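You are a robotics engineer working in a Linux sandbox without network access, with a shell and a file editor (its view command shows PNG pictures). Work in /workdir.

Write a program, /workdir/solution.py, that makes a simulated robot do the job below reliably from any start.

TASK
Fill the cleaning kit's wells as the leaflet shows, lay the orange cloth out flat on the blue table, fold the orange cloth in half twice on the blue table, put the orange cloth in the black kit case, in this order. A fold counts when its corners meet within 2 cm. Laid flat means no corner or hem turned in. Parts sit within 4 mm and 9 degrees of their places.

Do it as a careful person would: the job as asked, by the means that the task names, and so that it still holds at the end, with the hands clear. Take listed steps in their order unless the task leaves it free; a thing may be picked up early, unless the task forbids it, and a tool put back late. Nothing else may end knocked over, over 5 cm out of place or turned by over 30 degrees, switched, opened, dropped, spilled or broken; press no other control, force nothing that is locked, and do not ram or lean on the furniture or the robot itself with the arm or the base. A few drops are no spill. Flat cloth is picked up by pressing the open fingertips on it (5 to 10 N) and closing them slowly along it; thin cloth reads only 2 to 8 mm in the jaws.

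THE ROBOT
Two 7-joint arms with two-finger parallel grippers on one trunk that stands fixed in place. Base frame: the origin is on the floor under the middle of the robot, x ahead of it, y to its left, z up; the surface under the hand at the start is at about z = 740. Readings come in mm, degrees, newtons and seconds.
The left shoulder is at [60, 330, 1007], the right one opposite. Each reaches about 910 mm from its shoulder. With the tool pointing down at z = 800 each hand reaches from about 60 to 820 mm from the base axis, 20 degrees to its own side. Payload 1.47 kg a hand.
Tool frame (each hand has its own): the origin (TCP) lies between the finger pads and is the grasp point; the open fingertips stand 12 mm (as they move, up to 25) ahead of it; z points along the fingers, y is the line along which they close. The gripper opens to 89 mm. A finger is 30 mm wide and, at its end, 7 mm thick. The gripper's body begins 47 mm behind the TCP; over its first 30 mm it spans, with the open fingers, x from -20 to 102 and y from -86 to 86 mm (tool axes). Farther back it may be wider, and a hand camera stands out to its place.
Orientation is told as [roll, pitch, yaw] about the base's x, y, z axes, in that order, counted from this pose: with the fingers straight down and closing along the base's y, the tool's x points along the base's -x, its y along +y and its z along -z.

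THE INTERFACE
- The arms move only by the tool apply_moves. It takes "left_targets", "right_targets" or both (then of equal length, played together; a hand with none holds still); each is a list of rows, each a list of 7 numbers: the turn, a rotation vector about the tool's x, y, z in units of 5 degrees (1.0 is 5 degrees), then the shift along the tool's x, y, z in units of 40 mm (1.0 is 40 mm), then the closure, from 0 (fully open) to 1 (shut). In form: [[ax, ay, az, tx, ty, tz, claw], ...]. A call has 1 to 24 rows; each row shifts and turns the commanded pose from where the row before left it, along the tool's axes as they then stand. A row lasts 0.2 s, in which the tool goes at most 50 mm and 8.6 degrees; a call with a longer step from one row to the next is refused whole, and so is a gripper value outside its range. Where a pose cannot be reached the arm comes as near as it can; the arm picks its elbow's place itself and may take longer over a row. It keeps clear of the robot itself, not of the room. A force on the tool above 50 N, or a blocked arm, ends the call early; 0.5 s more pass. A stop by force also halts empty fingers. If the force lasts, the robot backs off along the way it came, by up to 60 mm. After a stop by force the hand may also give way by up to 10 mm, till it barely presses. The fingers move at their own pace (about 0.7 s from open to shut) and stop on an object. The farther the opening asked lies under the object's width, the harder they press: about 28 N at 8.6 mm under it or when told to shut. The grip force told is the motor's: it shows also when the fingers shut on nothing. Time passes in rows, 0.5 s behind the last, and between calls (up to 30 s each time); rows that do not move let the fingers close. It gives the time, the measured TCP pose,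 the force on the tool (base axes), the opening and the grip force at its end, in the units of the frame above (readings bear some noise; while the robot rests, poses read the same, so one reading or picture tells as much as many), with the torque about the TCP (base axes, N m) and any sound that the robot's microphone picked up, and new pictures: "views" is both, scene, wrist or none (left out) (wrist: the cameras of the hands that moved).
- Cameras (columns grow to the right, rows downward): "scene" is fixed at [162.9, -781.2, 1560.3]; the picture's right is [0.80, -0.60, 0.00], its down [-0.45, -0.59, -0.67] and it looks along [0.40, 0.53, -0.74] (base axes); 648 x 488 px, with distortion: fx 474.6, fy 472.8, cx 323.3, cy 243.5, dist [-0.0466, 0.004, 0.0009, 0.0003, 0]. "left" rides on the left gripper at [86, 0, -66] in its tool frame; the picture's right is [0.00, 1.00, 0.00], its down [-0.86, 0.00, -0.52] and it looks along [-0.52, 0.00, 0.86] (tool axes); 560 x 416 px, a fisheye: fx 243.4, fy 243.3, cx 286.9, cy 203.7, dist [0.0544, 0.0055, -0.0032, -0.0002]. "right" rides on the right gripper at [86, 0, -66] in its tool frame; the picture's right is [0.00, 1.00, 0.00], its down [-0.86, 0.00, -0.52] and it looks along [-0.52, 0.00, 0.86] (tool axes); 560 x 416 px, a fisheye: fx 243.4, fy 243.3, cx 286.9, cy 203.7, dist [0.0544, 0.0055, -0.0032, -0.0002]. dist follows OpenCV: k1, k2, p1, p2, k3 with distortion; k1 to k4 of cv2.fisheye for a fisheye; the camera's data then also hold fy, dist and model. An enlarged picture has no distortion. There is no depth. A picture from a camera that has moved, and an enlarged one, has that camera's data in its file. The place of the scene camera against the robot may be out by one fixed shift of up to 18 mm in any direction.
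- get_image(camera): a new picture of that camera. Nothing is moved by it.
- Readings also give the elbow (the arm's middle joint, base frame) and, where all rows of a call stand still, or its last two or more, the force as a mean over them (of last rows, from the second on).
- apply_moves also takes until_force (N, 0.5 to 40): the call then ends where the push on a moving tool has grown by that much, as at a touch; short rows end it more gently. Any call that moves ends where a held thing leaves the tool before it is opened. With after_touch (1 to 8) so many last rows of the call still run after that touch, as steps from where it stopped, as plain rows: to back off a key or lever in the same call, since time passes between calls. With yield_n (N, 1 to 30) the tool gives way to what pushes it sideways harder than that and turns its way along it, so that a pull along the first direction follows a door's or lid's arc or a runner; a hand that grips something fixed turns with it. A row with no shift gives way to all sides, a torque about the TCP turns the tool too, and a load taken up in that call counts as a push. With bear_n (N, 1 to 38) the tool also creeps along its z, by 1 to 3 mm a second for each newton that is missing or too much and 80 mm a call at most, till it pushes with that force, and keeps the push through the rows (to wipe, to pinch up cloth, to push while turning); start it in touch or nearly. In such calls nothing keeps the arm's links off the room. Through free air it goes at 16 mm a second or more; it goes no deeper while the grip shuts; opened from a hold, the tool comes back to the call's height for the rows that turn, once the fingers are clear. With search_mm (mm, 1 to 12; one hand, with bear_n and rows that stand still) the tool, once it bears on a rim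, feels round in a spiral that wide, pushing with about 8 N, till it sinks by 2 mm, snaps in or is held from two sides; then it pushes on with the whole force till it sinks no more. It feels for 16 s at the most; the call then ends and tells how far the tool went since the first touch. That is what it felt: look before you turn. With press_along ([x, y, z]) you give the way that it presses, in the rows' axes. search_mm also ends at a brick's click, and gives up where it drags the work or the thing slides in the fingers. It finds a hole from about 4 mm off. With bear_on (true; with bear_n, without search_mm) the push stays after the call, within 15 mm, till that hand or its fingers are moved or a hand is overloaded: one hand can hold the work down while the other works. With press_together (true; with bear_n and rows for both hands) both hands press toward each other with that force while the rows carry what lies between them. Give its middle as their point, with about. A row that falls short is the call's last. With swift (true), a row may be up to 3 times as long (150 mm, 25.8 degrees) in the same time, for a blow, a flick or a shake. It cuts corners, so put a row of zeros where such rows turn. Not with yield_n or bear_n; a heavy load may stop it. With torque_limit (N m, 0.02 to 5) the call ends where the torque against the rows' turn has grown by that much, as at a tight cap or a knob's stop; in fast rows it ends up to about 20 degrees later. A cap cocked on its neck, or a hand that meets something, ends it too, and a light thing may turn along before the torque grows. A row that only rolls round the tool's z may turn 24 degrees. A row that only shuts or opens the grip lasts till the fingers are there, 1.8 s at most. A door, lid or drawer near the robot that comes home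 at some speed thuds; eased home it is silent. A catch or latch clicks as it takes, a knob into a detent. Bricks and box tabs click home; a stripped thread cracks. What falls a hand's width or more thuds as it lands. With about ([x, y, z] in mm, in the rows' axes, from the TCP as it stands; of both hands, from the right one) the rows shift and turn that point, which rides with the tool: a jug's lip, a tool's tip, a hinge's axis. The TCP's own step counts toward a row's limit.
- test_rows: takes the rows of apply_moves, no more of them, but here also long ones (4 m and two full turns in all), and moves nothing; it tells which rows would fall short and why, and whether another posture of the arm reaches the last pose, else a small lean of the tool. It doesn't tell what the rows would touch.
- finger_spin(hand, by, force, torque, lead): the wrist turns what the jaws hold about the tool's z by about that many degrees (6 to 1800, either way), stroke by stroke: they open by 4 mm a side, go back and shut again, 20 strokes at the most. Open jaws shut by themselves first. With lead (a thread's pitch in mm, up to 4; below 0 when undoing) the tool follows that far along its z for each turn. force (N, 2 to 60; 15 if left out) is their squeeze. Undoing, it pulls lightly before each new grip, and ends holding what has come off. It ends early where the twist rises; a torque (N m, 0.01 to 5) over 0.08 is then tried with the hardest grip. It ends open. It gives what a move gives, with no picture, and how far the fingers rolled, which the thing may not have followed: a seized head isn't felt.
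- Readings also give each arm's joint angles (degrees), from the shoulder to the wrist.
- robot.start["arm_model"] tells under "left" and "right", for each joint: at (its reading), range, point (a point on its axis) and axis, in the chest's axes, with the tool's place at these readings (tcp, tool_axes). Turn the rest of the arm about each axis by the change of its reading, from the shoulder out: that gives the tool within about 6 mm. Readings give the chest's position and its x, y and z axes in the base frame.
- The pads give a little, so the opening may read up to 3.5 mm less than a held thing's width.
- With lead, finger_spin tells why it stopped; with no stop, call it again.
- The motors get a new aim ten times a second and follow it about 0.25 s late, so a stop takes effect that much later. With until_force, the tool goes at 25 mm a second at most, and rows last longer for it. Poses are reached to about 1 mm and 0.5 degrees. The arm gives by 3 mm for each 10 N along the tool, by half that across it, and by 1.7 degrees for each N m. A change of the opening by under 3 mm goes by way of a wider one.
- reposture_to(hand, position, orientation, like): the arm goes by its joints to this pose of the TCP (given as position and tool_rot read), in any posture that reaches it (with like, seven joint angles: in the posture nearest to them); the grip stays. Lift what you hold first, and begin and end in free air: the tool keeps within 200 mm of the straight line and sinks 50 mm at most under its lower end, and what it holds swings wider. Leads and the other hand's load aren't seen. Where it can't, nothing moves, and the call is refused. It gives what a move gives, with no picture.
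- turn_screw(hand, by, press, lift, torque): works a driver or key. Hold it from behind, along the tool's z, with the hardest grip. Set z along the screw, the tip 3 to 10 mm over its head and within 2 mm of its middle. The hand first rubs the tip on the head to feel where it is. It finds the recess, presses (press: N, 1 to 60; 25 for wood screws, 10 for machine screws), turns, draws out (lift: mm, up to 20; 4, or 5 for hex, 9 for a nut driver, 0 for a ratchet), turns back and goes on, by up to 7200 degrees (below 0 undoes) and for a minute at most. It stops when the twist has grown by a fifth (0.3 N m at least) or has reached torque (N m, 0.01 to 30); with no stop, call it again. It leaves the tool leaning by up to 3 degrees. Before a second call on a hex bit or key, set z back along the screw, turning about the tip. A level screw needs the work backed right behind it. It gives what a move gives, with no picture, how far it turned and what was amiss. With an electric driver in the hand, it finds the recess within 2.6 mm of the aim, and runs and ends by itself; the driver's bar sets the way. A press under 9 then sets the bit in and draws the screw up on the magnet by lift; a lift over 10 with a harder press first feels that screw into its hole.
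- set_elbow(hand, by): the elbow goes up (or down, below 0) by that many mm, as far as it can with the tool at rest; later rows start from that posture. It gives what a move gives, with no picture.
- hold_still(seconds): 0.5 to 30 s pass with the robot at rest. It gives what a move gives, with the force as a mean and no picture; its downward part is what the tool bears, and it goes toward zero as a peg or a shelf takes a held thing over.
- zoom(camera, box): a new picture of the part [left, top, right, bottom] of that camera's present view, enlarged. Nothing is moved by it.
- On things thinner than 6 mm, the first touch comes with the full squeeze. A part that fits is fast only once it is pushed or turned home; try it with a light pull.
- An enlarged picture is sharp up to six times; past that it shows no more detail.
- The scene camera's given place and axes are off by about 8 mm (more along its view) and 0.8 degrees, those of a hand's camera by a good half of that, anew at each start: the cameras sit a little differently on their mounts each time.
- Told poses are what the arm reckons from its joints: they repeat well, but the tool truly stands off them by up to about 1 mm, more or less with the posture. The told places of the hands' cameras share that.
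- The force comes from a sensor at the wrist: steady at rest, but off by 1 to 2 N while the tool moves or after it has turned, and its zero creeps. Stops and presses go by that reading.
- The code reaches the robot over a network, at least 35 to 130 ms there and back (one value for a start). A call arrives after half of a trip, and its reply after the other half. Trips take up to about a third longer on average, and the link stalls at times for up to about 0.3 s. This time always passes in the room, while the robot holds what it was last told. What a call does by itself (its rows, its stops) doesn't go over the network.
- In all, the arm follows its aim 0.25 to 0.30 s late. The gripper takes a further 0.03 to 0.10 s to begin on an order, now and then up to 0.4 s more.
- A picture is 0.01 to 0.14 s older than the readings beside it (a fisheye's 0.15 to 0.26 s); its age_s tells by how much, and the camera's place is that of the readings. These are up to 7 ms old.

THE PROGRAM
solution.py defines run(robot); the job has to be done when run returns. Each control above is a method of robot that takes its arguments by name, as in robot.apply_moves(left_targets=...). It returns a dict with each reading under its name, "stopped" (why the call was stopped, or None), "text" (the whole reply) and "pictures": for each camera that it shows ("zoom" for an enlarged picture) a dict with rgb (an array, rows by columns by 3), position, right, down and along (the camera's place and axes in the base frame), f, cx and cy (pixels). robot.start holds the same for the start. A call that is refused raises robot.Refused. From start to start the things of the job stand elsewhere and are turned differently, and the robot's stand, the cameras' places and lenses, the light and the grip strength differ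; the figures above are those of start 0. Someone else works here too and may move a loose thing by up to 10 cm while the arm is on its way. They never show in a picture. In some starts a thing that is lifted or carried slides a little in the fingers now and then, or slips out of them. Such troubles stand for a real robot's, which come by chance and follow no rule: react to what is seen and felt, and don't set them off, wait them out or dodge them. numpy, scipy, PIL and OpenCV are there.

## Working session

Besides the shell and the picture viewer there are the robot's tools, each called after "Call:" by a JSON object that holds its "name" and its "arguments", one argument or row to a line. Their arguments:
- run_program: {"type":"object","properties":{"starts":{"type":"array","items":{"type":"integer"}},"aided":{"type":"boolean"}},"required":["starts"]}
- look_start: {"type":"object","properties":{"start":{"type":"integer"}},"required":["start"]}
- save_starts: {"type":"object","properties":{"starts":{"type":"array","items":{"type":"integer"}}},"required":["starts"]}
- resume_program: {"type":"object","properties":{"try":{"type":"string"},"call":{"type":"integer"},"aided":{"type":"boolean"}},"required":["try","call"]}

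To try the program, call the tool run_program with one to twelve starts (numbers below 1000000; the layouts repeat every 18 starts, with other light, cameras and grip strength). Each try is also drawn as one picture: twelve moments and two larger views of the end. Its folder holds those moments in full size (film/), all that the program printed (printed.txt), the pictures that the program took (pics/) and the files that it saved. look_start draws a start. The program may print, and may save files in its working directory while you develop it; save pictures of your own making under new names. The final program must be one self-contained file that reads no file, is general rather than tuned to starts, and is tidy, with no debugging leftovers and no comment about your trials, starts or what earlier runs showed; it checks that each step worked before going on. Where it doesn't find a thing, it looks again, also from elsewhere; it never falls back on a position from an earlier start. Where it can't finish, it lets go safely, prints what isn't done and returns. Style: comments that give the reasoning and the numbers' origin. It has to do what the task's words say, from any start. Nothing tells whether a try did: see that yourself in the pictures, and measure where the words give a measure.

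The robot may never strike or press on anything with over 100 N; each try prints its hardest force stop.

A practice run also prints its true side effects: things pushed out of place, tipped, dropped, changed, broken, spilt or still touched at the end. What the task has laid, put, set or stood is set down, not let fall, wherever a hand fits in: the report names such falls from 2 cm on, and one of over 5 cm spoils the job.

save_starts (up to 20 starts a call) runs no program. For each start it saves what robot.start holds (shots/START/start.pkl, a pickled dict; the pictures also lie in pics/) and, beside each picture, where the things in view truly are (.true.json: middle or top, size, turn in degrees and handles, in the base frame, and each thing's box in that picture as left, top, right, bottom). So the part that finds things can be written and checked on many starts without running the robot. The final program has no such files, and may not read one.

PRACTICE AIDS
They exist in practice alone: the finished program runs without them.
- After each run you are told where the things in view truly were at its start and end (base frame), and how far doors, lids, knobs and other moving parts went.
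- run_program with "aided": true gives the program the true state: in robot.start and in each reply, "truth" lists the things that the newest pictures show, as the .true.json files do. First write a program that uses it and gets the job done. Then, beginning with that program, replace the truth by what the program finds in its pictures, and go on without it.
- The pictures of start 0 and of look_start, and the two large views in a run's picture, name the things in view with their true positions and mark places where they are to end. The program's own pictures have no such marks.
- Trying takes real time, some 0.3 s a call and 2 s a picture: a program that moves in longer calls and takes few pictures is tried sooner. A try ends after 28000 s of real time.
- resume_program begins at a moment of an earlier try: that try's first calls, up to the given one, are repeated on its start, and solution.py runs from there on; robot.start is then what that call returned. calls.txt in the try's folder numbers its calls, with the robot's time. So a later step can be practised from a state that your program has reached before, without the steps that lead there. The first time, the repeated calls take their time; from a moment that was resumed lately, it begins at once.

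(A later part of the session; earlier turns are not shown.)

```bash
cd /workdir && cat src/p1_base.py src/p2_eyes.py src/p5_run.py
```

```text
"""Fill the cleaning kit, lay the orange cloth flat, fold it twice and put it in the case.

Things are found with the two wrist cameras, which are first calibrated on the grain of the
table. A pinch from above creases the cloth for good, and creased corners don't meet. So its
corners are slid out over the table's near edge and taken there, by both faces.

Lengths are in mm, angles in degrees and forces in newtons, in the base frame.
"""
from collections import namedtuple
from contextlib import suppress
from itertools import combinations, permutations

import cv2
import numpy as np
from scipy.ndimage import gaussian_filter1d, map_coordinates
from scipy.optimize import least_squares
from scipy.spatial.transform import Rotation as Rot
from scipy.stats import siegelslopes

HANDS = ('left', 'right')
OTHER = {'left': 'right', 'right': 'left'}
SIDEWAYS = {'left': 1.0, 'right': -1.0}
ABREAST = {'left': 270.0, 'right': 90.0}  # yaws that close along x, with the cameras facing apart

# From the robot's description.
TABLE_Z = 740.0
MAX_GAP = 89.0
DOWN = np.diag([-1.0, 1.0, -1.0])  # the tool's axes at roll = pitch = yaw = 0
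UP = np.eye(6)[2]  # added to a pose, raises it by 1 mm
SHOULDER = {'left': np.array([60.0, 330.0, 1007.0]), 'right': np.array([60.0, -330.0, 1007.0])}


class Setback(Exception):
    """A step did not go as planned; the caller looks again or gives up."""


# ---------------------------------------------------------------------------- geometry

def norm(v):
    return np.linalg.norm(v, axis=-1)


def unit(v):
    v = np.asarray(v, float)
    return v / np.maximum(norm(v), 1e-9)[..., None]


def heading(v):
    return float(np.degrees(np.arctan2(v[1], v[0])))


def direction(angle):
    return np.stack([np.cos(np.radians(angle)), np.sin(np.radians(angle))], -1)


def left_of(v):
    return np.stack([-v[..., 1], v[..., 0]], -1)


def cross(a, b):
    return np.sum(left_of(a) * b, -1)


def turned(v, angle):
    return np.asarray(v, float) @ direction(np.array([angle, angle + 90.0]))


def wrap(angle, period=360.0):
    return (angle + period / 2) % period - period / 2


def at(xy, z):
    """The point or points xy at the height z."""
    xy = np.asarray(xy, float)[..., :2]
    return np.concatenate([xy, np.full(xy.shape[:-1] + (1,), z)], -1)


def square(centre, half, z=TABLE_Z):
    """Nine points that span a level square."""
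    return at([np.add(centre[:2], (i, j)) for i in (-half, 0, half) for j in (-half, 0, half)], z)


def pose(point, yaw, lean=(0.0, 0.0)):
    """A tool pose [x, y, z, yaw, lean x, lean y].

    The yaw is not wrapped, so that it also tells how the last joint is wound. The fingers
    close along the heading yaw + 90 and point off the vertical toward the lean.
    """
    return np.array([*point[:3], yaw, *lean], float)


def lean_matrix(lean):
    return Rot.from_rotvec([lean[1], -lean[0], 0.0], degrees=True).as_matrix()


def tool_axes(q):
    return lean_matrix(q[4:]) @ Rot.from_euler('z', q[3], degrees=True).as_matrix() @ DOWN


def tip_length(gap):
    """How far the fingertips stand ahead of the TCP, as measured by touching the table."""
    return float(np.interp(gap, [0, 15, 30, 50, 70, 89], [24.6, 25.2, 25.2, 22.9, 18.8, 12.3]))


def mid_yaw(hand, point):
    """The yaw at which the last joint is in the middle of its range of 175 either way."""
    return 180.0 + heading(point[:2] - SHOULDER[hand][:2])


def closing_along(hand, xy, way):
    """Of the two yaws that close the jaws along that way, the one that winds the wrist less."""
    middle = mid_yaw(hand, xy)
    return middle + wrap(heading(way) + 90 - middle, 180)


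def stretch(hand, q):
    """Shoulder to wrist. By the arm model the wrist lies 247 behind the TCP and 76 aside."""
    z = tool_axes(q)[:, 2]
    v = q[:3] - 247.0 * z - SHOULDER[hand]
    return float(np.hypot(v @ z, norm(v - (v @ z) * z) - 76.0))


def within_reach(hand, q):
    """The pose, leant away from the shoulder till the arm is 25 short of its full 649."""
    q = np.array(q, float)
    for _ in range(45):
        if stretch(hand, q) > 624.0:
            q[4:] += unit(q[:2] - SHOULDER[hand][:2])
    return q


def by_tips(hand, xy, height, yaw, lean=(0.0, 0.0), gap=0.0):
    """The pose within reach that puts the point between the fingertips at that height over xy."""
    tips = at(xy, TABLE_Z + height)
    q = pose(tips, yaw, lean)
    for _ in range(2):
        q = within_reach(hand, q)
        q[:3] = tips - tool_axes(q)[:, 2] * tip_length(gap)
    return q


# -------------------------------------------------------------------------------- arms

class Arms:
    """Moves the hands through poses in the base frame and keeps the newest readings."""

    def __init__(self, robot):
        self.robot = robot
        self.state = dict(robot.hold_still(seconds=0.5))
        self.opening = {hand: self.gap(hand) for hand in HANDS}

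    def order(self, control, **arguments):
        try:
            self.state.update(control(**arguments))
        except self.robot.Refused as refusal:
            raise Setback(refusal) from None

    def gap(self, hand):
        return self.state[hand + '_finger_gap']

    def force(self, hand):
        return np.array(self.state[hand + '_ft_force'], float)

    def tcp(self, hand):
        return np.array(self.state[hand + '_position'], float)

    def tips(self, hand):
        return self.tcp(hand) + self.axes(hand)[:, 2] * tip_length(self.gap(hand))

    def axes(self, hand):
        return Rot.from_euler('xyz', self.state[hand + '_tool_rot'], degrees=True).as_matrix() @ DOWN

    def pose(self, hand):
        """The present pose; the last joint's reading tells which turn the yaw is in."""
        point, axes = self.tcp(hand), self.axes(hand)
        lean = unit(axes[:2, 2]) * np.degrees(np.arccos(np.clip(-axes[2, 2], -1, 1)))
        yaw = heading((lean_matrix(lean).T @ axes @ DOWN)[:, 0])
        last_joint = self.state[hand + '_joint angles'][6]
        wound = mid_yaw(hand, point) + (last_joint if hand == 'left' else -last_joint)
        return pose(point, wound + wrap(yaw - wound), lean)

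    def rows(self, paths, step, turn, gaps):
        """Rows of at most `step` mm and `turn` degrees that keep the hands in time."""
        dense = {hand: [self.pose(hand)] for hand in paths}
        for goals in zip(*(np.atleast_2d(path) for path in paths.values())):
            ways = [within_reach(hand, goal) - dense[hand][-1] for hand, goal in zip(paths, goals)]
            count = max(max(norm(w[:3]) / step, (abs(w[3]) + norm(w[4:])) / turn) for w in ways)
            shares = np.linspace(0, 1, max(int(np.ceil(count)), 1) + 1)[1:]
            for hand, way in zip(paths, ways):
                dense[hand] += list(dense[hand][-1] + np.outer(shares, way))
        rows = {hand: [] for hand in paths}
        for hand, poses in dense.items():
            openings = np.linspace(self.opening[hand], gaps.get(hand, self.opening[hand]), len(poses))
            for a, b, gap in zip(poses, poses[1:], openings[1:]):
                back = tool_axes(a).T
                spin = Rot.from_matrix(back @ tool_axes(b)).as_rotvec(degrees=True)
                rows[hand].append([*spin / 5, *back @ (b[:3] - a[:3]) / 40, self.claw(gap)])
        return rows

    @staticmethod
    def claw(gap):
        return np.clip(1 - gap / MAX_GAP, 0, 1)

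    def play(self, rows, **options):
        """Send the rows, 24 to a call. Gives the reason if they were cut short."""
        for first in range(0, len(next(iter(rows.values()))), 24):
            chunk = {hand: np.array(r[first:first + 24], float) for hand, r in rows.items()}
            targets = {hand + '_targets': r.tolist() for hand, r in chunk.items()}
            self.order(self.robot.apply_moves, **targets, **options)
            self.opening.update({hand: (1 - r[-1, 6]) * MAX_GAP for hand, r in chunk.items()})
            if self.state['stopped']:
                break
        return self.state['stopped']

    def feel(self, paths, step=45.0, turn=8.0, gaps=None, **options):
        """A move that may well be stopped, as by a touch. A row may go 50 mm and 8.6 degrees."""
        return self.play(self.rows(paths, step, turn, gaps or {}), **options)

    def move(self, paths, **options):
        """A move that has to arrive, within the 12 mm that an arm gives under 40 N."""
        goals = {hand: np.atleast_2d(path)[-1] for hand, path in paths.items()}
        empty = all(self.opening[hand] > 1 for hand in paths)
        stopped = self.feel(paths, **options)
        if empty and 'left the tool' in (stopped or ''):  # cloth that was only touched counts as held
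            stopped = self.feel(goals, **options)
        if stopped:
            raise Setback(stopped)
        for hand, goal in goals.items():
            if norm(self.tcp(hand) - goal[:3]) > 12:
                raise Setback(f'the {hand} hand fell short of its goal')

    def shifted(self, hand, xy=(0.0, 0.0), z=0.0):
        return self.pose(hand) + [xy[0], xy[1], z, 0, 0, 0]

    def grip(self, gaps, rows=1, **options):
        """Set the openings with the hands at rest."""
        ramps = {hand: np.linspace(self.opening[hand], gap, rows + 1)[1:] for hand, gap in gaps.items()}
        still = {hand: [[0] * 6 + [self.claw(g)] for g in ramp] for hand, ramp in ramps.items()}
        return self.play(still, **options)

    def bear(self, hands, force):
        """Creep out of free air till the fingers press with that force.

        Gives what to ask for to keep it up: the sensor's zero creeps by up to 3 N.
        """
        def pushes():
            return np.array([-self.axes(hand)[:, 2] @ self.force(hand) for hand in hands])

        free = pushes()
        asked = float(max(force + free.max(), 1))
        for _ in range(4):
            self.grip({hand: self.opening[hand] for hand in hands}, rows=8, bear_n=asked)
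            if min(pushes() - free) > 0.7 * force:
                break
        return asked

    def travel(self, goals, height=TABLE_Z + 135, **options):
        """Up, across and down. At 135 the fingertips pass 20 over the tallest part."""
        paths = {}
        for hand, goal in goals.items():
            paths[hand] = np.array([self.pose(hand), goal, goal])
            paths[hand][:2, 2] = np.maximum(paths[hand][:2, 2], height)
        self.move(paths, **options)

    def set_down(self, hand):
        """Lower whatever the hand still holds till it bears, and let go."""
        if self.opening[hand] < 1 < self.gap(hand):
            self.feel({hand: self.shifted(hand, z=TABLE_Z + 40 - self.tcp(hand)[2])}, step=5, until_force=5)
            self.grip({hand: self.gap(hand) + 30})

    def park(self, hand):
        """Take the hand out of the other one's way and view, and above the leaflet, which stands 265 high."""
        goal = pose([400, SIDEWAYS[hand] * 480 + 100, 1020], ABREAST[hand])
        if norm(self.tcp(hand) - goal[:3]) > 20:
            try:
                self.travel({hand: goal})
            except Setback:
                self.reposture(hand, goal)
            self.straighten(hand)

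    def straighten(self, hand):
        """Over many moves the upper arm rolls, till the elbow hangs down to the table; undo that."""
        if abs(self.state[hand + '_joint angles'][2]) > 30:
            with suppress(Setback):
                self.reposture(hand, self.pose(hand))

    def reposture(self, hand, q, like=None):
        """Go to a pose by the joints; by default in the plain elbow-up posture, which reaches the whole table."""
        sign, middle = -SIDEWAYS[hand], mid_yaw(hand, q)
        like = like or [sign * (middle - 180), -10, 0, 120, 0, 70, sign * float(middle - q[3])]
        angles = Rot.from_matrix(tool_axes(q) @ DOWN).as_euler('xyz', degrees=True)
        self.order(self.robot.reposture_to, hand=hand, position=q[:3].tolist(), orientation=angles.tolist(), like=like)


# ----------------------------------------------------------------------------- cameras

TABLE_RGB = np.array([80.0, 115.0, 175.0])  # pictures are balanced so that the table has this colour
COLOURS = {  # ranges of hue, saturation and value, read off balanced pictures and widened for shade
    'table': ((205, 232), (0.32, 0.75), (0.42, 1.0)),
    'cap blue': ((223, 250), (0.55, 1.0), (0.35, 1.0)),
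    'green': ((95, 178), (0.35, 1.0), (0.12, 1.0)),
    'amber': ((39.5, 66), (0.50, 1.0), (0.20, 1.0)),
    'orange': ((-25, 60), (0.20, 1.0), (0.10, 1.0)),  # overexposed, it turns a pale yellow
    'white': ((-60, 300), (0.0, 0.25), (0.55, 1.0)),
    'dark': ((-60, 300), (0.0, 0.30), (0.0, 0.52)),
}


def coloured(rgb, name):
    hsv = cv2.cvtColor(cv2.GaussianBlur(rgb, (0, 0), 0.8).astype(np.float32) / 255, cv2.COLOR_RGB2HSV)
    hsv[..., 0] = (hsv[..., 0] + 60) % 360 - 60
    low, high = np.array(COLOURS[name], np.float32).T
    return np.all((hsv >= low) & (hsv <= high), -1)


def disc(radius):
    return cv2.getStructuringElement(cv2.MORPH_ELLIPSE, (2 * radius + 1,) * 2)


def camera_axes(pic):
    return np.array([pic['right'], pic['down'], pic['along']], float)


def project(pic, points):
    x, y, z = np.moveaxis((np.asarray(points, float) - pic['position']) @ camera_axes(pic).T, -1, 0)
    if pic.get('model') == 'fisheye':
        radius = np.maximum(np.hypot(x, y), 1e-9)
        angle = np.arctan2(radius, z)
        scale = angle * np.polyval([*pic['dist'][::-1], 1.0], angle ** 2) / radius
    else:
        scale = 1 / np.maximum(z, 1.0)
    return np.stack([pic['cx'] + pic['f'] * x * scale, pic['cy'] + pic.get('fy', pic['f']) * y * scale], -1)


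def rays(pic, pixels):
    """For enlarged pictures, which have no distortion."""
    return unit(at((np.asarray(pixels) - [pic['cx'], pic['cy']]) / pic['f'], 1.0) @ camera_axes(pic))


def on_plane(pic, pixels, z):
    way = rays(pic, pixels)
    return pic['position'] + way * (z - pic['position'][2]) / way[..., 2:]


def remounted(pic, mount):
    """The picture with its camera shifted (mount[:3]) and turned (mount[3:]) in its own axes."""
    axes = camera_axes(pic)
    right, down, along = Rot.from_rotvec(mount[3:], degrees=True).as_matrix().T @ axes
    return dict(pic, position=pic['position'] + mount[:3] @ axes, right=right, down=down, along=along)


class Grid:
    """A square patch of a level plane; rows run along x and columns along y."""

    def __init__(self, centre, half, cell=1.0):
        self.cell = cell
        self.origin = np.asarray(centre[:2], float) - half
        self.xy = self.point(np.moveaxis(np.indices((int(2 * half / cell) + 1,) * 2), 0, -1))

    def point(self, index):
        return self.origin + np.asarray(index) * self.cell

    def draw(self, pic, z=TABLE_Z, image=None):
        """The picture, or an image made from it, as it falls on the plane at height z."""
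        pixels = project(pic, at(self.xy, z)).clip(-9, 9999).astype(np.float32)
        image = pic['rgb'] if image is None else image.astype(np.float32)
        return cv2.remap(image, pixels, None, cv2.INTER_LINEAR)

    def seen(self, pic, z=TABLE_Z):
        return self.draw(pic, z, np.ones(pic['rgb'].shape[:2])) > 0.99

    def share(self, pic, colour, z=TABLE_Z):
        return self.draw(pic, z, coloured(pic['rgb'], colour))

    def read(self, image, points):
        index = np.moveaxis((np.asarray(points) - self.origin) / self.cell, -1, 0)
        return map_coordinates(image, index, order=1, mode='nearest')


def table_matches(first, second, grid):
    """Pixel pairs at which two pictures show the same patch of the bare table."""
    size, reach = 24, 26  # half a patch, and twice the shift that an ill-mounted camera causes
    bare, grain = [], []
    for pic in (first, second):
        mask = cv2.erode((cv2.blur(grid.share(pic, 'table'), (7, 7)) > 0.5).astype(np.float32), disc(6))
        rgb = np.log(grid.draw(pic) + np.float32(8))
        tint = rgb[..., 0] - rgb[..., 2]  # shows the mottling, but not the arms' shadows
        mean = cv2.GaussianBlur(tint * mask, (0, 0), 8) / (cv2.GaussianBlur(mask, (0, 0), 8) + 1e-6)
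        grain.append((cv2.GaussianBlur(tint, (0, 0), 1) - mean) * mask)
        bare.append(mask)
    edge, pairs = size + reach, []
    for i in range(edge, len(grid.xy) - edge, size):
        for j in range(edge, len(grid.xy) - edge, size):
            patch = np.s_[i - size:i + size + 1, j - size:j + size + 1]
            if min(mask[patch].mean() for mask in bare) < 0.97:
                continue
            around = grain[1][i - edge:i + edge + 1, j - edge:j + edge + 1]
            score = cv2.matchTemplate(around, grain[0][patch], cv2.TM_CCOEFF_NORMED)
            _, best, _, (col, row) = cv2.minMaxLoc(score)
            if best > 0.5 and 0 < min(row, col) and max(row, col) < 2 * reach:
                before, _, after = np.array([score[row - 1:row + 2, col], score[row, col - 1:col + 2]]).T
                peak = (row, col) + 0.5 * (after - before) / (2 * best - before - after + 1e-9)
                places = at(grid.point([(i, j), peak - reach + (i, j)]), TABLE_Z)
                pairs.append([project(first, places[0]), project(second, places[1])])
    return np.array(pairs).reshape(-1, 2, 2)


def mismatch(first, second, pairs):
    """How far apart the pairs fall on the table, scaled so that lower cameras gain nothing."""
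    gaps = on_plane(first, pairs[:, 0], TABLE_Z) - on_plane(second, pairs[:, 1], TABLE_Z)
    return gaps[:, :2].ravel() * 900 / (first['position'][2] + second['position'][2] - 2 * TABLE_Z)


def robust_fit(misfit, start):
    """Least squares for misfits of about half a millimetre, with false matches among them."""
    rough = least_squares(misfit, start, loss='soft_l1', f_scale=0.5).x
    return least_squares(misfit, rough, loss='cauchy', f_scale=0.7).x


class Eyes:
    """Takes enlarged wrist pictures, corrected for the camera's mount and colour cast."""

    def __init__(self, arms):
        self.arms = arms
        self.mount = {hand: np.zeros(6) for hand in HANDS}
        self.gain = {hand: np.ones(3) for hand in HANDS}
        self.lens = {'scene': arms.robot.get_image(camera='scene')['pictures']['scene']}  # a hand's in its tool frame
        for hand in HANDS:
            pic, axes = arms.robot.get_image(camera=hand)['pictures'][hand], arms.axes(hand)
            right, down, along = camera_axes(pic) @ axes
            place = (pic['position'] - arms.tcp(hand)) @ axes
            self.lens[hand] = dict(pic, position=place, right=right, down=down, along=along)

    def zoom(self, camera, points):
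        """A raw picture that just holds these points."""
        lens = self.lens[camera]
        if camera in HANDS:
            points = (points - self.arms.tcp(camera)) @ self.arms.axes(camera)
        pixels = project(lens, points)
        size = np.array(lens['rgb'].shape[1::-1])
        low = np.clip(pixels.min(0), 0, size - 20)
        box = [int(v) for v in (*low, *np.clip(pixels.max(0), low + 20, size))]
        return self.arms.robot.zoom(camera=camera, box=box)['pictures']['zoom']

    def shot(self, hand, points):
        return self.corrected(hand, self.zoom(hand, points))

    def corrected(self, hand, pic):
        rgb = np.clip(pic['rgb'] * self.gain[hand], 0, 255).astype(np.uint8)
        return remounted(dict(pic, rgb=rgb), self.mount[hand])

    def over(self, hand, xy, height, yaw=180.0, tilt=13.0):
        """The pose that puts the camera at that height over xy.

        The fingers hide the lower part of the view; a tilt of 13 centres the rest on xy.
        """
        q = pose(at(xy, TABLE_Z + height), yaw, -tilt * direction(yaw))
        q[:3] -= tool_axes(q) @ self.lens[hand]['position']
        return q

    def stations(self, hand, xy, height, spread):
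        """Three poses in a triangle over xy, so that height shows as parallax in any direction."""
        apex = -1.4 if xy[0] > 450 else 1.4  # on the side where the arm has room
        poses = [self.over(hand, xy + spread * np.array([ahead, aside]), height, tilt=13 - 10 * ahead)
                 for ahead, aside in ((0, -1), (apex, 0), (0, 1))]
        return poses if self.arms.tcp(hand)[1] < xy[1] else poses[::-1]

    def views(self, hand, xy, half, height=450.0):
        """Three pictures of the square round xy, each from some 15 degrees off the vertical."""
        pics = []
        for q in self.stations(hand, np.asarray(xy[:2], float), height, 0.27 * height):
            with suppress(Setback):  # a picture from as far as the hand got will do
                self.arms.travel({hand: q}, gaps={hand: MAX_GAP})
            if not pics:
                self.arms.straighten(hand)
            pics.append(self.shot(hand, square(xy, half)))
        return pics

    def calibrate(self):
        """Find the mount errors that make four views of the table agree. Gives the views."""
        # Each hand looks at the middle of its own reach, far enough apart to move at the same time.
        centre = {'left': np.array([520.0, 260.0]), 'right': np.array([540.0, -200.0])}
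        pics = {hand: [] for hand in HANDS}
        for aside, turn, height in ((0, -90, 450), (-120, 0, 450), (120, 0, 450), (0, 90, 340)):
            goals = {hand: self.over(hand, centre[hand] + (0, aside), height, 180 + sign * turn)
                     for hand, sign in zip(HANDS, (1, -1))}
            if not pics['left']:
                for hand in HANDS:
                    self.arms.reposture(hand, goals[hand])
            self.arms.move(goals, gaps=dict.fromkeys(HANDS, MAX_GAP))
            for hand in HANDS:
                pics[hand].append(self.zoom(hand, square(centre[hand], 0.7 * height)))
        for hand in HANDS:
            table = np.concatenate([pic['rgb'][coloured(pic['rgb'], 'table')] for pic in pics[hand]])
            if len(table) < 10000:
                raise Setback('the blue table is not in view')
            self.gain[hand] = TABLE_RGB / np.median(table, 0)
            self.mount[hand] = self.best_mount(pics[hand], Grid(centre[hand], 280))
        return {hand: [self.corrected(hand, pic) for pic in pics[hand]] for hand in HANDS}

    @staticmethod
    def best_mount(pics, grid):
        matches = [(a, b, table_matches(a, b, grid)) for a, b in combinations(pics, 2)]

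        def misfit(mount):
            gaps = [mismatch(remounted(a, mount), remounted(b, mount), pairs) for a, b, pairs in matches]
            # The mounts are said to be off by some 5 mm and half a degree.
            return np.concatenate(gaps + [mount / [10, 10, 10, 1, 1, 1]])

        return robust_fit(misfit, np.zeros(6))


# --------------------------------------------------------------------------------- the job

def do_job(arms, to_do):
    """Works through the list and strikes off what is done."""
    eyes = Eyes(arms)
    pics = eyes.calibrate()
    table = Table(pics['left'] + pics['right'])
    kit = Kit(arms, eyes, table)
    kit.fill()
    del to_do[0]
    sightings = [found[0] for found in (cloth_in(pic, table.grid) for pic in pics['left']) if found]
    cloth = Cloth(arms, eyes, table, kit.case, np.mean(sightings, 0) if sightings else None)
    cloth_steps = to_do[:]
    # A fold that fails its check is shaken out and made anew. That adds creases, so each time
    # the check gives up 1 mm of its margin.
    for attempt in range(5):
        to_do[:] = cloth_steps
        shape = cloth.lay_flat(folded=attempt > 0)
        del to_do[0]
        try:
            shape = cloth.fold(cloth.fold(shape, NEAR, slack=attempt), RIGHT, slack=attempt)
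            del to_do[0]
            kit.fill()  # finds the case again and checks the wells
            cloth.case = kit.case
            cloth.stow(shape)
            del to_do[0]
            return
        except Setback as setback:
            print(f'{to_do[0]}: {setback}')
            cloth.drop()


def run(robot):
    to_do = ["filling the kit's wells", 'laying the cloth flat', 'folding the cloth', 'putting the cloth in the case']
    arms = Arms(robot)
    try:
        do_job(arms, to_do)
    except Exception as reason:  # whatever it is, the hands have to let go and come clear
        print(f'giving up: {reason}')
    for hand in HANDS:
        with suppress(Setback):
            arms.set_down(hand)
            arms.park(hand)
    print('not done: ' + '; '.join(to_do) if to_do else 'all done')
```

Call:
{"name": "run_program", "arguments": {
  "starts": [246,247,248,249,250,251,252,253],
  "aided": true
}}

```text
start 246: the program ran to its end; ended at 582 s after 291 calls; force stops 0; side effects: none; picture: runs/066_start246/film.png
truly, at the start (base frame, mm): solvent bottle middle [794.0, -396.0, 784.0], turned -179.0 degrees; swab tube middle [676.0, -80.0, 781.0], turned 154.0 degrees; reel cleaner middle [739.0, -269.0, 776.0], turned -77.0 degrees; orange cloth middle [608.0, 244.0, 763.0], its own corners [[561.0, 323.0, 760.0], [554.0, 251.0, 743.0], [529.0, 212.0, 741.0], [677.0, 309.0, 741.0]], 21% lying open; blue table top [730.0, 50.0, 740.0], turned -90.0 degrees; black kit case top [540.0, -204.0, 744.0], turned -90.0 degrees
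truly, at the end (base frame, mm): solvent bottle middle [602.0, -341.0, 787.0], turned -90.0 degrees; swab tube middle [543.0, -341.0, 785.0], turned -92.0 degrees; reel cleaner middle [480.0, -342.0, 780.0], turned -91.0 degrees; orange cloth middle [608.0, 244.0, 763.0], its own corners [[561.0, 323.0, 760.0], [554.0, 251.0, 743.0], [529.0, 212.0, 741.0], [677.0, 309.0, 741.0]], 21% lying open; blue table top [730.0, 50.0, 740.0], turned -90.0 degrees; black kit case top [540.0, -204.0, 744.0], turned -90.0 degrees; black kit case middle [540.0, -240.0, 755.0], turned -90.0 degrees

start 247: the program ran to its end; ended at 621 s after 307 calls; force stops 0; side effects: none; picture: runs/066_start247/film.png
truly, at the start (base frame, mm): solvent bottle middle [734.0, -360.0, 784.0], turned -19.0 degrees; swab tube middle [709.0, -275.0, 781.0], turned -146.0 degrees; reel cleaner middle [648.0, -148.0, 776.0], turned -14.0 degrees; orange cloth middle [532.0, 209.0, 759.0], its own corners [[461.0, 274.0, 749.0], [522.0, 207.0, 743.0], [490.0, 161.0, 756.0], [592.0, 310.0, 741.0]], 27% lying open; blue table top [680.0, 0.0, 740.0], turned -90.0 degrees; black kit case top [490.0, -254.0, 744.0], turned -90.0 degrees
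truly, at the end (base frame, mm): solvent bottle middle [551.0, -391.0, 787.0], turned -92.0 degrees; swab tube middle [492.0, -391.0, 785.0], turned -92.0 degrees; reel cleaner middle [431.0, -391.0, 780.0], turned -90.0 degrees; orange cloth middle [532.0, 209.0, 759.0], its own corners [[461.0, 274.0, 749.0], [522.0, 207.0, 743.0], [490.0, 161.0, 756.0], [592.0, 310.0, 741.0]], 27% lying open; blue table top [680.0, 0.0, 740.0], turned -90.0 degrees; black kit case top [490.0, -254.0, 744.0], turned -90.0 degrees; black kit case middle [490.0, -290.0, 755.0], turned -90.0 degrees

start 248: the program ran to its end; ended at 583 s after 284 calls; force stops 0; side effects: kit bottle was dropped, not set down; kit cassette was dropped, not set down; picture: runs/066_start248/film.png
truly, at the start (base frame, mm): solvent bottle middle [671.0, -225.0, 784.0], turned 81.0 degrees; swab tube middle [745.0, -282.0, 781.0], turned 89.0 degrees; reel cleaner middle [709.0, -59.0, 776.0], turned 85.0 degrees; orange cloth middle [613.0, 299.0, 757.0], its own corners [[537.0, 364.0, 743.0], [599.0, 293.0, 741.0], [645.0, 152.0, 741.0], [683.0, 409.0, 741.0]], 36% lying open; blue table top [680.0, 50.0, 740.0], turned -90.0 degrees; black kit case top [490.0, -204.0, 744.0], turned -90.0 degrees; black kit case middle [490.0, -240.0, 755.0], turned -90.0 degrees; leaflet middle [898.0, -236.0, 873.0], turned -91.0 degrees
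truly, at the end (base frame, mm): solvent bottle middle [552.0, -342.0, 787.0], turned -89.0 degrees; swab tube middle [492.0, -343.0, 785.0], turned -94.0 degrees; reel cleaner middle [431.0, -342.0, 780.0], turned -89.0 degrees; orange cloth middle [613.0, 299.0, 757.0], its own corners [[537.0, 364.0, 743.0], [599.0, 293.0, 741.0], [645.0, 152.0, 741.0], [683.0, 409.0, 741.0]], 36% lying open; blue table top [680.0, 50.0, 740.0], turned -90.0 degrees; black kit case top [490.0, -204.0, 744.0], turned -90.0 degrees; black kit case middle [490.0, -240.0, 755.0], turned -90.0 degrees

start 249: the program ran to its end; ended at 661 s after 338 calls; force stops 0; side effects: none; picture: runs/066_start249/film.png
truly, at the start (base frame, mm): solvent bottle middle [651.0, -373.0, 784.0], turned -66.0 degrees; swab tube middle [660.0, -215.0, 781.0], turned 159.0 degrees; reel cleaner middle [512.0, -27.0, 776.0], turned 172.0 degrees; orange cloth middle [497.0, 243.0, 765.0], its own corners [[446.0, 314.0, 750.0], [461.0, 257.0, 741.0], [423.0, 211.0, 742.0], [597.0, 302.0, 741.0]], 22% lying open; blue table top [630.0, 50.0, 740.0], turned -90.0 degrees; black kit case top [440.0, -204.0, 744.0], turned -90.0 degrees; black kit case middle [440.0, -240.0, 755.0], turned -90.0 degrees
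truly, at the end (base frame, mm): solvent bottle middle [501.0, -342.0, 787.0], turned -91.0 degrees; swab tube middle [441.0, -342.0, 785.0], turned -90.0 degrees; reel cleaner middle [379.0, -342.0, 780.0], turned -89.0 degrees; orange cloth middle [497.0, 243.0, 765.0], its own corners [[446.0, 314.0, 750.0], [461.0, 257.0, 741.0], [423.0, 211.0, 742.0], [597.0, 302.0, 741.0]], 22% lying open; blue table top [630.0, 50.0, 740.0], turned -90.0 degrees; black kit case top [440.0, -204.0, 744.0], turned -90.0 degrees; black kit case middle [440.0, -240.0, 755.0], turned -90.0 degrees

start 250: the program ran to its end; ended at 455 s after 234 calls; force stops 0; side effects: none; picture: runs/066_start250/film.png
truly, at the start (base frame, mm): solvent bottle middle [683.0, -159.0, 784.0], turned 16.0 degrees; swab tube middle [627.0, -227.0, 781.0], turned 78.0 degrees; reel cleaner middle [620.0, -50.0, 776.0], turned 174.0 degrees; orange cloth middle [487.0, 211.0, 762.0], its own corners [[408.0, 274.0, 751.0], [480.0, 207.0, 741.0], [445.0, 175.0, 771.0], [528.0, 314.0, 741.0]], 27% lying open; blue table top [630.0, 0.0, 740.0], turned -90.0 degrees; black kit case top [440.0, -254.0, 744.0], turned -90.0 degrees; black kit case middle [440.0, -290.0, 755.0], turned -90.0 degrees
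truly, at the end (base frame, mm): solvent bottle middle [501.0, -393.0, 787.0], turned -89.0 degrees; swab tube middle [443.0, -393.0, 785.0], turned -90.0 degrees; reel cleaner middle [380.0, -392.0, 780.0], turned -90.0 degrees; orange cloth middle [487.0, 211.0, 762.0], its own corners [[408.0, 274.0, 751.0], [480.0, 207.0, 741.0], [445.0, 175.0, 771.0], [528.0, 314.0, 741.0]], 27% lying open; blue table top [630.0, 0.0, 740.0], turned -90.0 degrees; black kit case top [440.0, -254.0, 744.0], turned -90.0 degrees; black kit case middle [440.0, -290.0, 755.0], turned -90.0 degrees

start 251: the program ran to its end; ended at 868 s after 420 calls; force stops 0; side effects: none; picture: runs/066_start251/film.png
truly, at the start (base frame, mm): solvent bottle middle [636.0, -43.0, 784.0], turned 52.0 degrees; swab tube middle [583.0, -204.0, 781.0], turned 61.0 degrees; reel cleaner middle [641.0, -145.0, 776.0], turned -114.0 degrees; orange cloth middle [522.0, 184.0, 758.0], its own corners [[458.0, 257.0, 741.0], [483.0, 198.0, 741.0], [522.0, 52.0, 741.0], [607.0, 278.0, 741.0]], 34% lying open; blue table top [630.0, 0.0, 740.0], turned -90.0 degrees; black kit case top [440.0, -254.0, 744.0], turned -90.0 degrees; black kit case middle [440.0, -290.0, 755.0], turned -90.0 degrees; leaflet middle [791.0, -152.0, 873.0], turned -94.0 degrees
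truly, at the end (base frame, mm): solvent bottle middle [502.0, -391.0, 787.0], turned -91.0 degrees; swab tube middle [443.0, -392.0, 785.0], turned -93.0 degrees; reel cleaner middle [359.0, -222.0, 773.0], turned 0.0 degrees; orange cloth middle [522.0, 184.0, 758.0], its own corners [[458.0, 257.0, 741.0], [483.0, 198.0, 741.0], [522.0, 52.0, 741.0], [607.0, 278.0, 741.0]], 34% lying open; blue table top [630.0, 0.0, 740.0], turned -90.0 degrees; black kit case top [440.0, -254.0, 744.0], turned -90.0 degrees; black kit case middle [440.0, -290.0, 755.0], turned -90.0 degrees

start 252: the program ran to its end; ended at 519 s after 262 calls; force stops 0; side effects: none; picture: runs/066_start252/film.png
truly, at the start (base frame, mm): solvent bottle middle [653.0, -310.0, 784.0], turned 165.0 degrees; swab tube middle [674.0, -152.0, 781.0], turned 86.0 degrees; reel cleaner middle [671.0, -207.0, 776.0], turned -148.0 degrees; orange cloth middle [622.0, 219.0, 757.0], its own corners [[572.0, 295.0, 746.0], [615.0, 216.0, 741.0], [558.0, 186.0, 757.0], [682.0, 321.0, 741.0]], 26% lying open; blue table top [680.0, 50.0, 740.0], turned -90.0 degrees; black kit case top [490.0, -204.0, 744.0], turned -90.0 degrees
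truly, at the end (base frame, mm): solvent bottle middle [553.0, -342.0, 787.0], turned -90.0 degrees; swab tube middle [492.0, -342.0, 785.0], turned -92.0 degrees; reel cleaner middle [430.0, -342.0, 780.0], turned -90.0 degrees; orange cloth middle [622.0, 219.0, 757.0], its own corners [[572.0, 295.0, 746.0], [615.0, 216.0, 741.0], [558.0, 186.0, 757.0], [682.0, 321.0, 741.0]], 26% lying open; blue table top [680.0, 50.0, 740.0], turned -90.0 degrees; black kit case top [490.0, -204.0, 744.0], turned -90.0 degrees; black kit case middle [490.0, -240.0, 755.0], turned -90.0 degrees

start 253: the program ran to its end; ended at 514 s after 263 calls; force stops 0; side effects: none; picture: runs/066_start253/film.png
truly, at the start (base frame, mm): solvent bottle middle [537.0, -41.0, 784.0], turned 46.0 degrees; swab tube middle [670.0, -228.0, 781.0], turned -96.0 degrees; reel cleaner middle [629.0, -166.0, 776.0], turned -54.0 degrees; orange cloth middle [458.0, 291.0, 760.0], its own corners [[374.0, 351.0, 745.0], [448.0, 292.0, 741.0], [411.0, 231.0, 757.0], [523.0, 401.0, 741.0]], 26% lying open; blue table top [630.0, 50.0, 740.0], turned -90.0 degrees; black kit case top [440.0, -204.0, 744.0], turned -90.0 degrees
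truly, at the end (base frame, mm): solvent bottle middle [503.0, -341.0, 787.0], turned -91.0 degrees; swab tube middle [441.0, -341.0, 785.0], turned -90.0 degrees; reel cleaner middle [381.0, -343.0, 780.0], turned -90.0 degrees; orange cloth middle [458.0, 291.0, 760.0], its own corners [[374.0, 351.0, 745.0], [448.0, 292.0, 741.0], [411.0, 231.0, 757.0], [523.0, 401.0, 741.0]], 26% lying open; blue table top [630.0, 50.0, 740.0], turned -90.0 degrees; black kit case top [440.0, -204.0, 744.0], turned -90.0 degrees; black kit case middle [440.0, -240.0, 755.0], turned -90.0 degrees
```

```bash
cd /workdir && cp final_058.py solution.py; dev/K2 066; cat runs/066_start251/printed.txt
```

```text
246 |33:so DROP |58:so t90 slip |77:so t90 slip |96:so slip |116:so |143:so |152:sw DROP |177:sw |204:sw |213:re DROP |238:re t90 |263:re |289:re
247 |33:so DROP |59:so t90 |84:so |110:so |119:sw DROP |145:sw t121 |168:sw t90 |192:sw |218:sw |227:re DROP |253:re t90 |278:re srch |305:re
248 |32:so DROP |58:so t90 |83:so t90 |107:so |133:so |142:sw DROP |168:sw lab5 |195:sw |204:re DROP |230:re t90 |256:re |282:re
249 |33:so DROP |58:so slip |78:so |104:so |113:sw DROP |138:sw t90 |162:sw |188:sw |197:re DROP |222:re t90 |246:re t90 |270:re slip |290:re slip |310:re |336:re
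250 |33:so DROP |60:so |86:so lab5 |95:sw DROP |122:sw |148:sw |157:re DROP |182:re t90 |206:re |232:re
251 |33:so DROP |59:so t90 |84:so |111:so |120:sw t90 nudge the fingers have no room round it |145:sw t90 nudge the fingers have no room round it |171:sw t90 nudge the fingers have no room round it |197:sw t90 nudge the fingers have no room round it |223:sw t90 nudge the fingers have no room round it |249:sw t90 nudge the fingers have no room round it |275:sw t90 |299:sw t90 |323:sw DROP |348:sw |374:sw |383:re t30 |407:re DROP not in its well: reel cleaner
252 |33:so DROP |58:so t90 |85:so |112:so |121:sw DROP |147:sw t90 |173:sw |199:sw |208:re DROP |233:re |260:re
253 |34:so DROP |60:so t90 |86:so |112:so |121:sw DROP |146:sw |174:sw |183:re DROP |209:re t90 |234:re srch |261:re
```

```bash
cd /workdir && ls runs/066_start251/ | head -40; grep -n "FIT\|NOTE\|SURVEY" runs/066_start251/log.txt | cut -c1-220
```

```text
calls.txt
film
film.png
log.txt
my
pics
printed.txt
solution.py
14:SURVEY case [437.8, -289.8] 270.0 {'solv': [636, -43, 820], 'swab': [583, -203, 763], 'reel': [641, -145, 784]} [0, 0, 0]
19:FIT solv [636, -43, 783] tilt 0 hd -162 ('err', [-0.3, -0.0, -0.8], 0, 52.0)
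31:NOTE DROP solv 17 90
36:SURVEY case [437.6, -290.1] 269.8 {'solv': [611, -278, 760], 'swab': [625, -183, 755], 'reel': [639, -144, 787]} [0, 0, 0]
41:FIT solv [616, -240, 758] tilt 93 hd -95 ('err', [-1.0, -0.4, 1.3], 90, -4.0)
56:SURVEY case [438.5, -289.6] 269.9 {'solv': [434, -248, 826], 'swab': [627, -182, 754], 'reel': [641, -144, 786]} [0, 0, 0]
61:FIT solv [434, -248, 788] tilt 1 hd -95 ('err', [-1.7, 0.3, 0.7], 0, 93.0)
77:SURVEY case [439.2, -289.9] 269.2 {'solv': [500, -391, 824], 'swab': [626, -182, 754], 'reel': [641, -144, 786]} [0, 0, 0]
82:FIT solv [500, -391, 788] tilt 1 hd 35 ('err', [-1.8, -0.3, 0.7], 0, -91.0)
89:FIT swab [633, -184, 751] tilt 90 hd -25 ('err', [0.1, -0.1, 0.2], 90, 65.0)
100:NOTE nudge
105:SURVEY case [439.1, -290.4] 269.4 {'solv': [500, -392, 824], 'swab': [629, -183, 751], 'reel': [659, -132, 782]} [1, 0, 0]
110:FIT swab [633, -184, 752] tilt 91 hd -25 ('err', [0.1, -0.1, 0.6], 90, 65.0)
121:NOTE nudge
127:SURVEY case [439.1, -290.2] 269.4 {'solv': [500, -392, 823], 'swab': [637, -175, 750], 'reel': [674, -123, 780]} [1, 0, 0]
132:FIT swab [640, -178, 751] tilt 90 hd -24 ('err', [-0.5, -0.9, 0.3], 90, -112.0)
143:NOTE nudge
149:SURVEY case [439.5, -290.3] 269.3 {'solv': [500, -391, 824], 'swab': [626, -161, 753], 'reel': [675, -123, 781]} [1, 0, 0]
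154:FIT swab [650, -171, 752] tilt 90 hd -23 ('err', [0.2, -0.6, 1.4], 90, -113.0)
165:NOTE nudge
171:SURVEY case [438.7, -290.4] 269.4 {'solv': [500, -392, 824], 'swab': [629, -157, 751], 'reel': [682, -111, 780]} [1, 0, 0]
176:FIT swab [654, -168, 752] tilt 89 hd -25 ('err', [-0.4, -1.0, 0.7], 90, -114.0)
187:NOTE nudge
193:SURVEY case [438.8, -290.1] 269.4 {'solv': [499, -392, 824], 'swab': [651, -159, 747], 'reel': [684, -108, 779]} [1, 0, 0]
198:FIT swab [656, -162, 752] tilt 88 hd -28 ('err', [0.0, -1.5, 0.5], 90, -118.0)
209:NOTE nudge
215:SURVEY case [439.0, -290.3] 269.3 {'solv': [500, -392, 824], 'swab': [653, -155, 751], 'reel': [705, -101, 785]} [1, 0, 0]
220:FIT swab [658, -155, 752] tilt 88 hd -32 ('err', [-0.4, -0.4, 0.6], 90, -125.0)
234:SURVEY case [438.6, -289.7] 269.4 {'solv': [499, -391, 824], 'swab': [437, -236, 758], 'reel': [704, -101, 786]} [1, 0, 0]
239:FIT swab [438, -245, 755] tilt 92 hd -89 ('err', [-2.3, -1.0, 0.3], 90, 178.0)
253:SURVEY case [439.2, -290.0] 269.3 {'solv': [500, -391, 824], 'swab': [435, -251, 756], 'reel': [705, -101, 786]} [1, 0, 0]
258:FIT swab [438, -250, 785] tilt 0 hd -109 ('err', [-1.2, -0.0, -0.1], 0, 132.0)
269:NOTE DROP swab 69 0
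274:SURVEY case [439.1, -289.8] 269.3 {'solv': [500, -391, 824], 'swab': [425, -378, 800], 'reel': [705, -100, 785]} [1, 0, 0]
279:FIT swab [423, -377, 809] tilt 1 hd 128 ('err', [-0.6, 0.0, 0.4], 0, -164.0)
294:SURVEY case [438.7, -290.3] 269.4 {'solv': [499, -392, 824], 'swab': [443, -388, 786], 'reel': [705, -101, 785]} [1, 0, 0]
299:FIT swab [441, -392, 785] tilt 1 hd 20 ('err', [-1.7, -0.0, 0.2], 0, -93.0)
306:FIT reel [703, -101, 776] tilt 31 hd -3 ('err', [-0.8, -0.8, -0.5], 30, -94.0)
320:SURVEY case [439.3, -290.0] 269.3 {'solv': [500, -391, 824], 'swab': [444, -388, 786], 'reel': [435, -247, 788]} [1, 1, 0]
325:FIT reel [435, -247, 777] tilt 1 hd 72 ('err', [-1.4, -0.4, -2.7], 0, -151.0)
336:NOTE DROP reel 33 90
```

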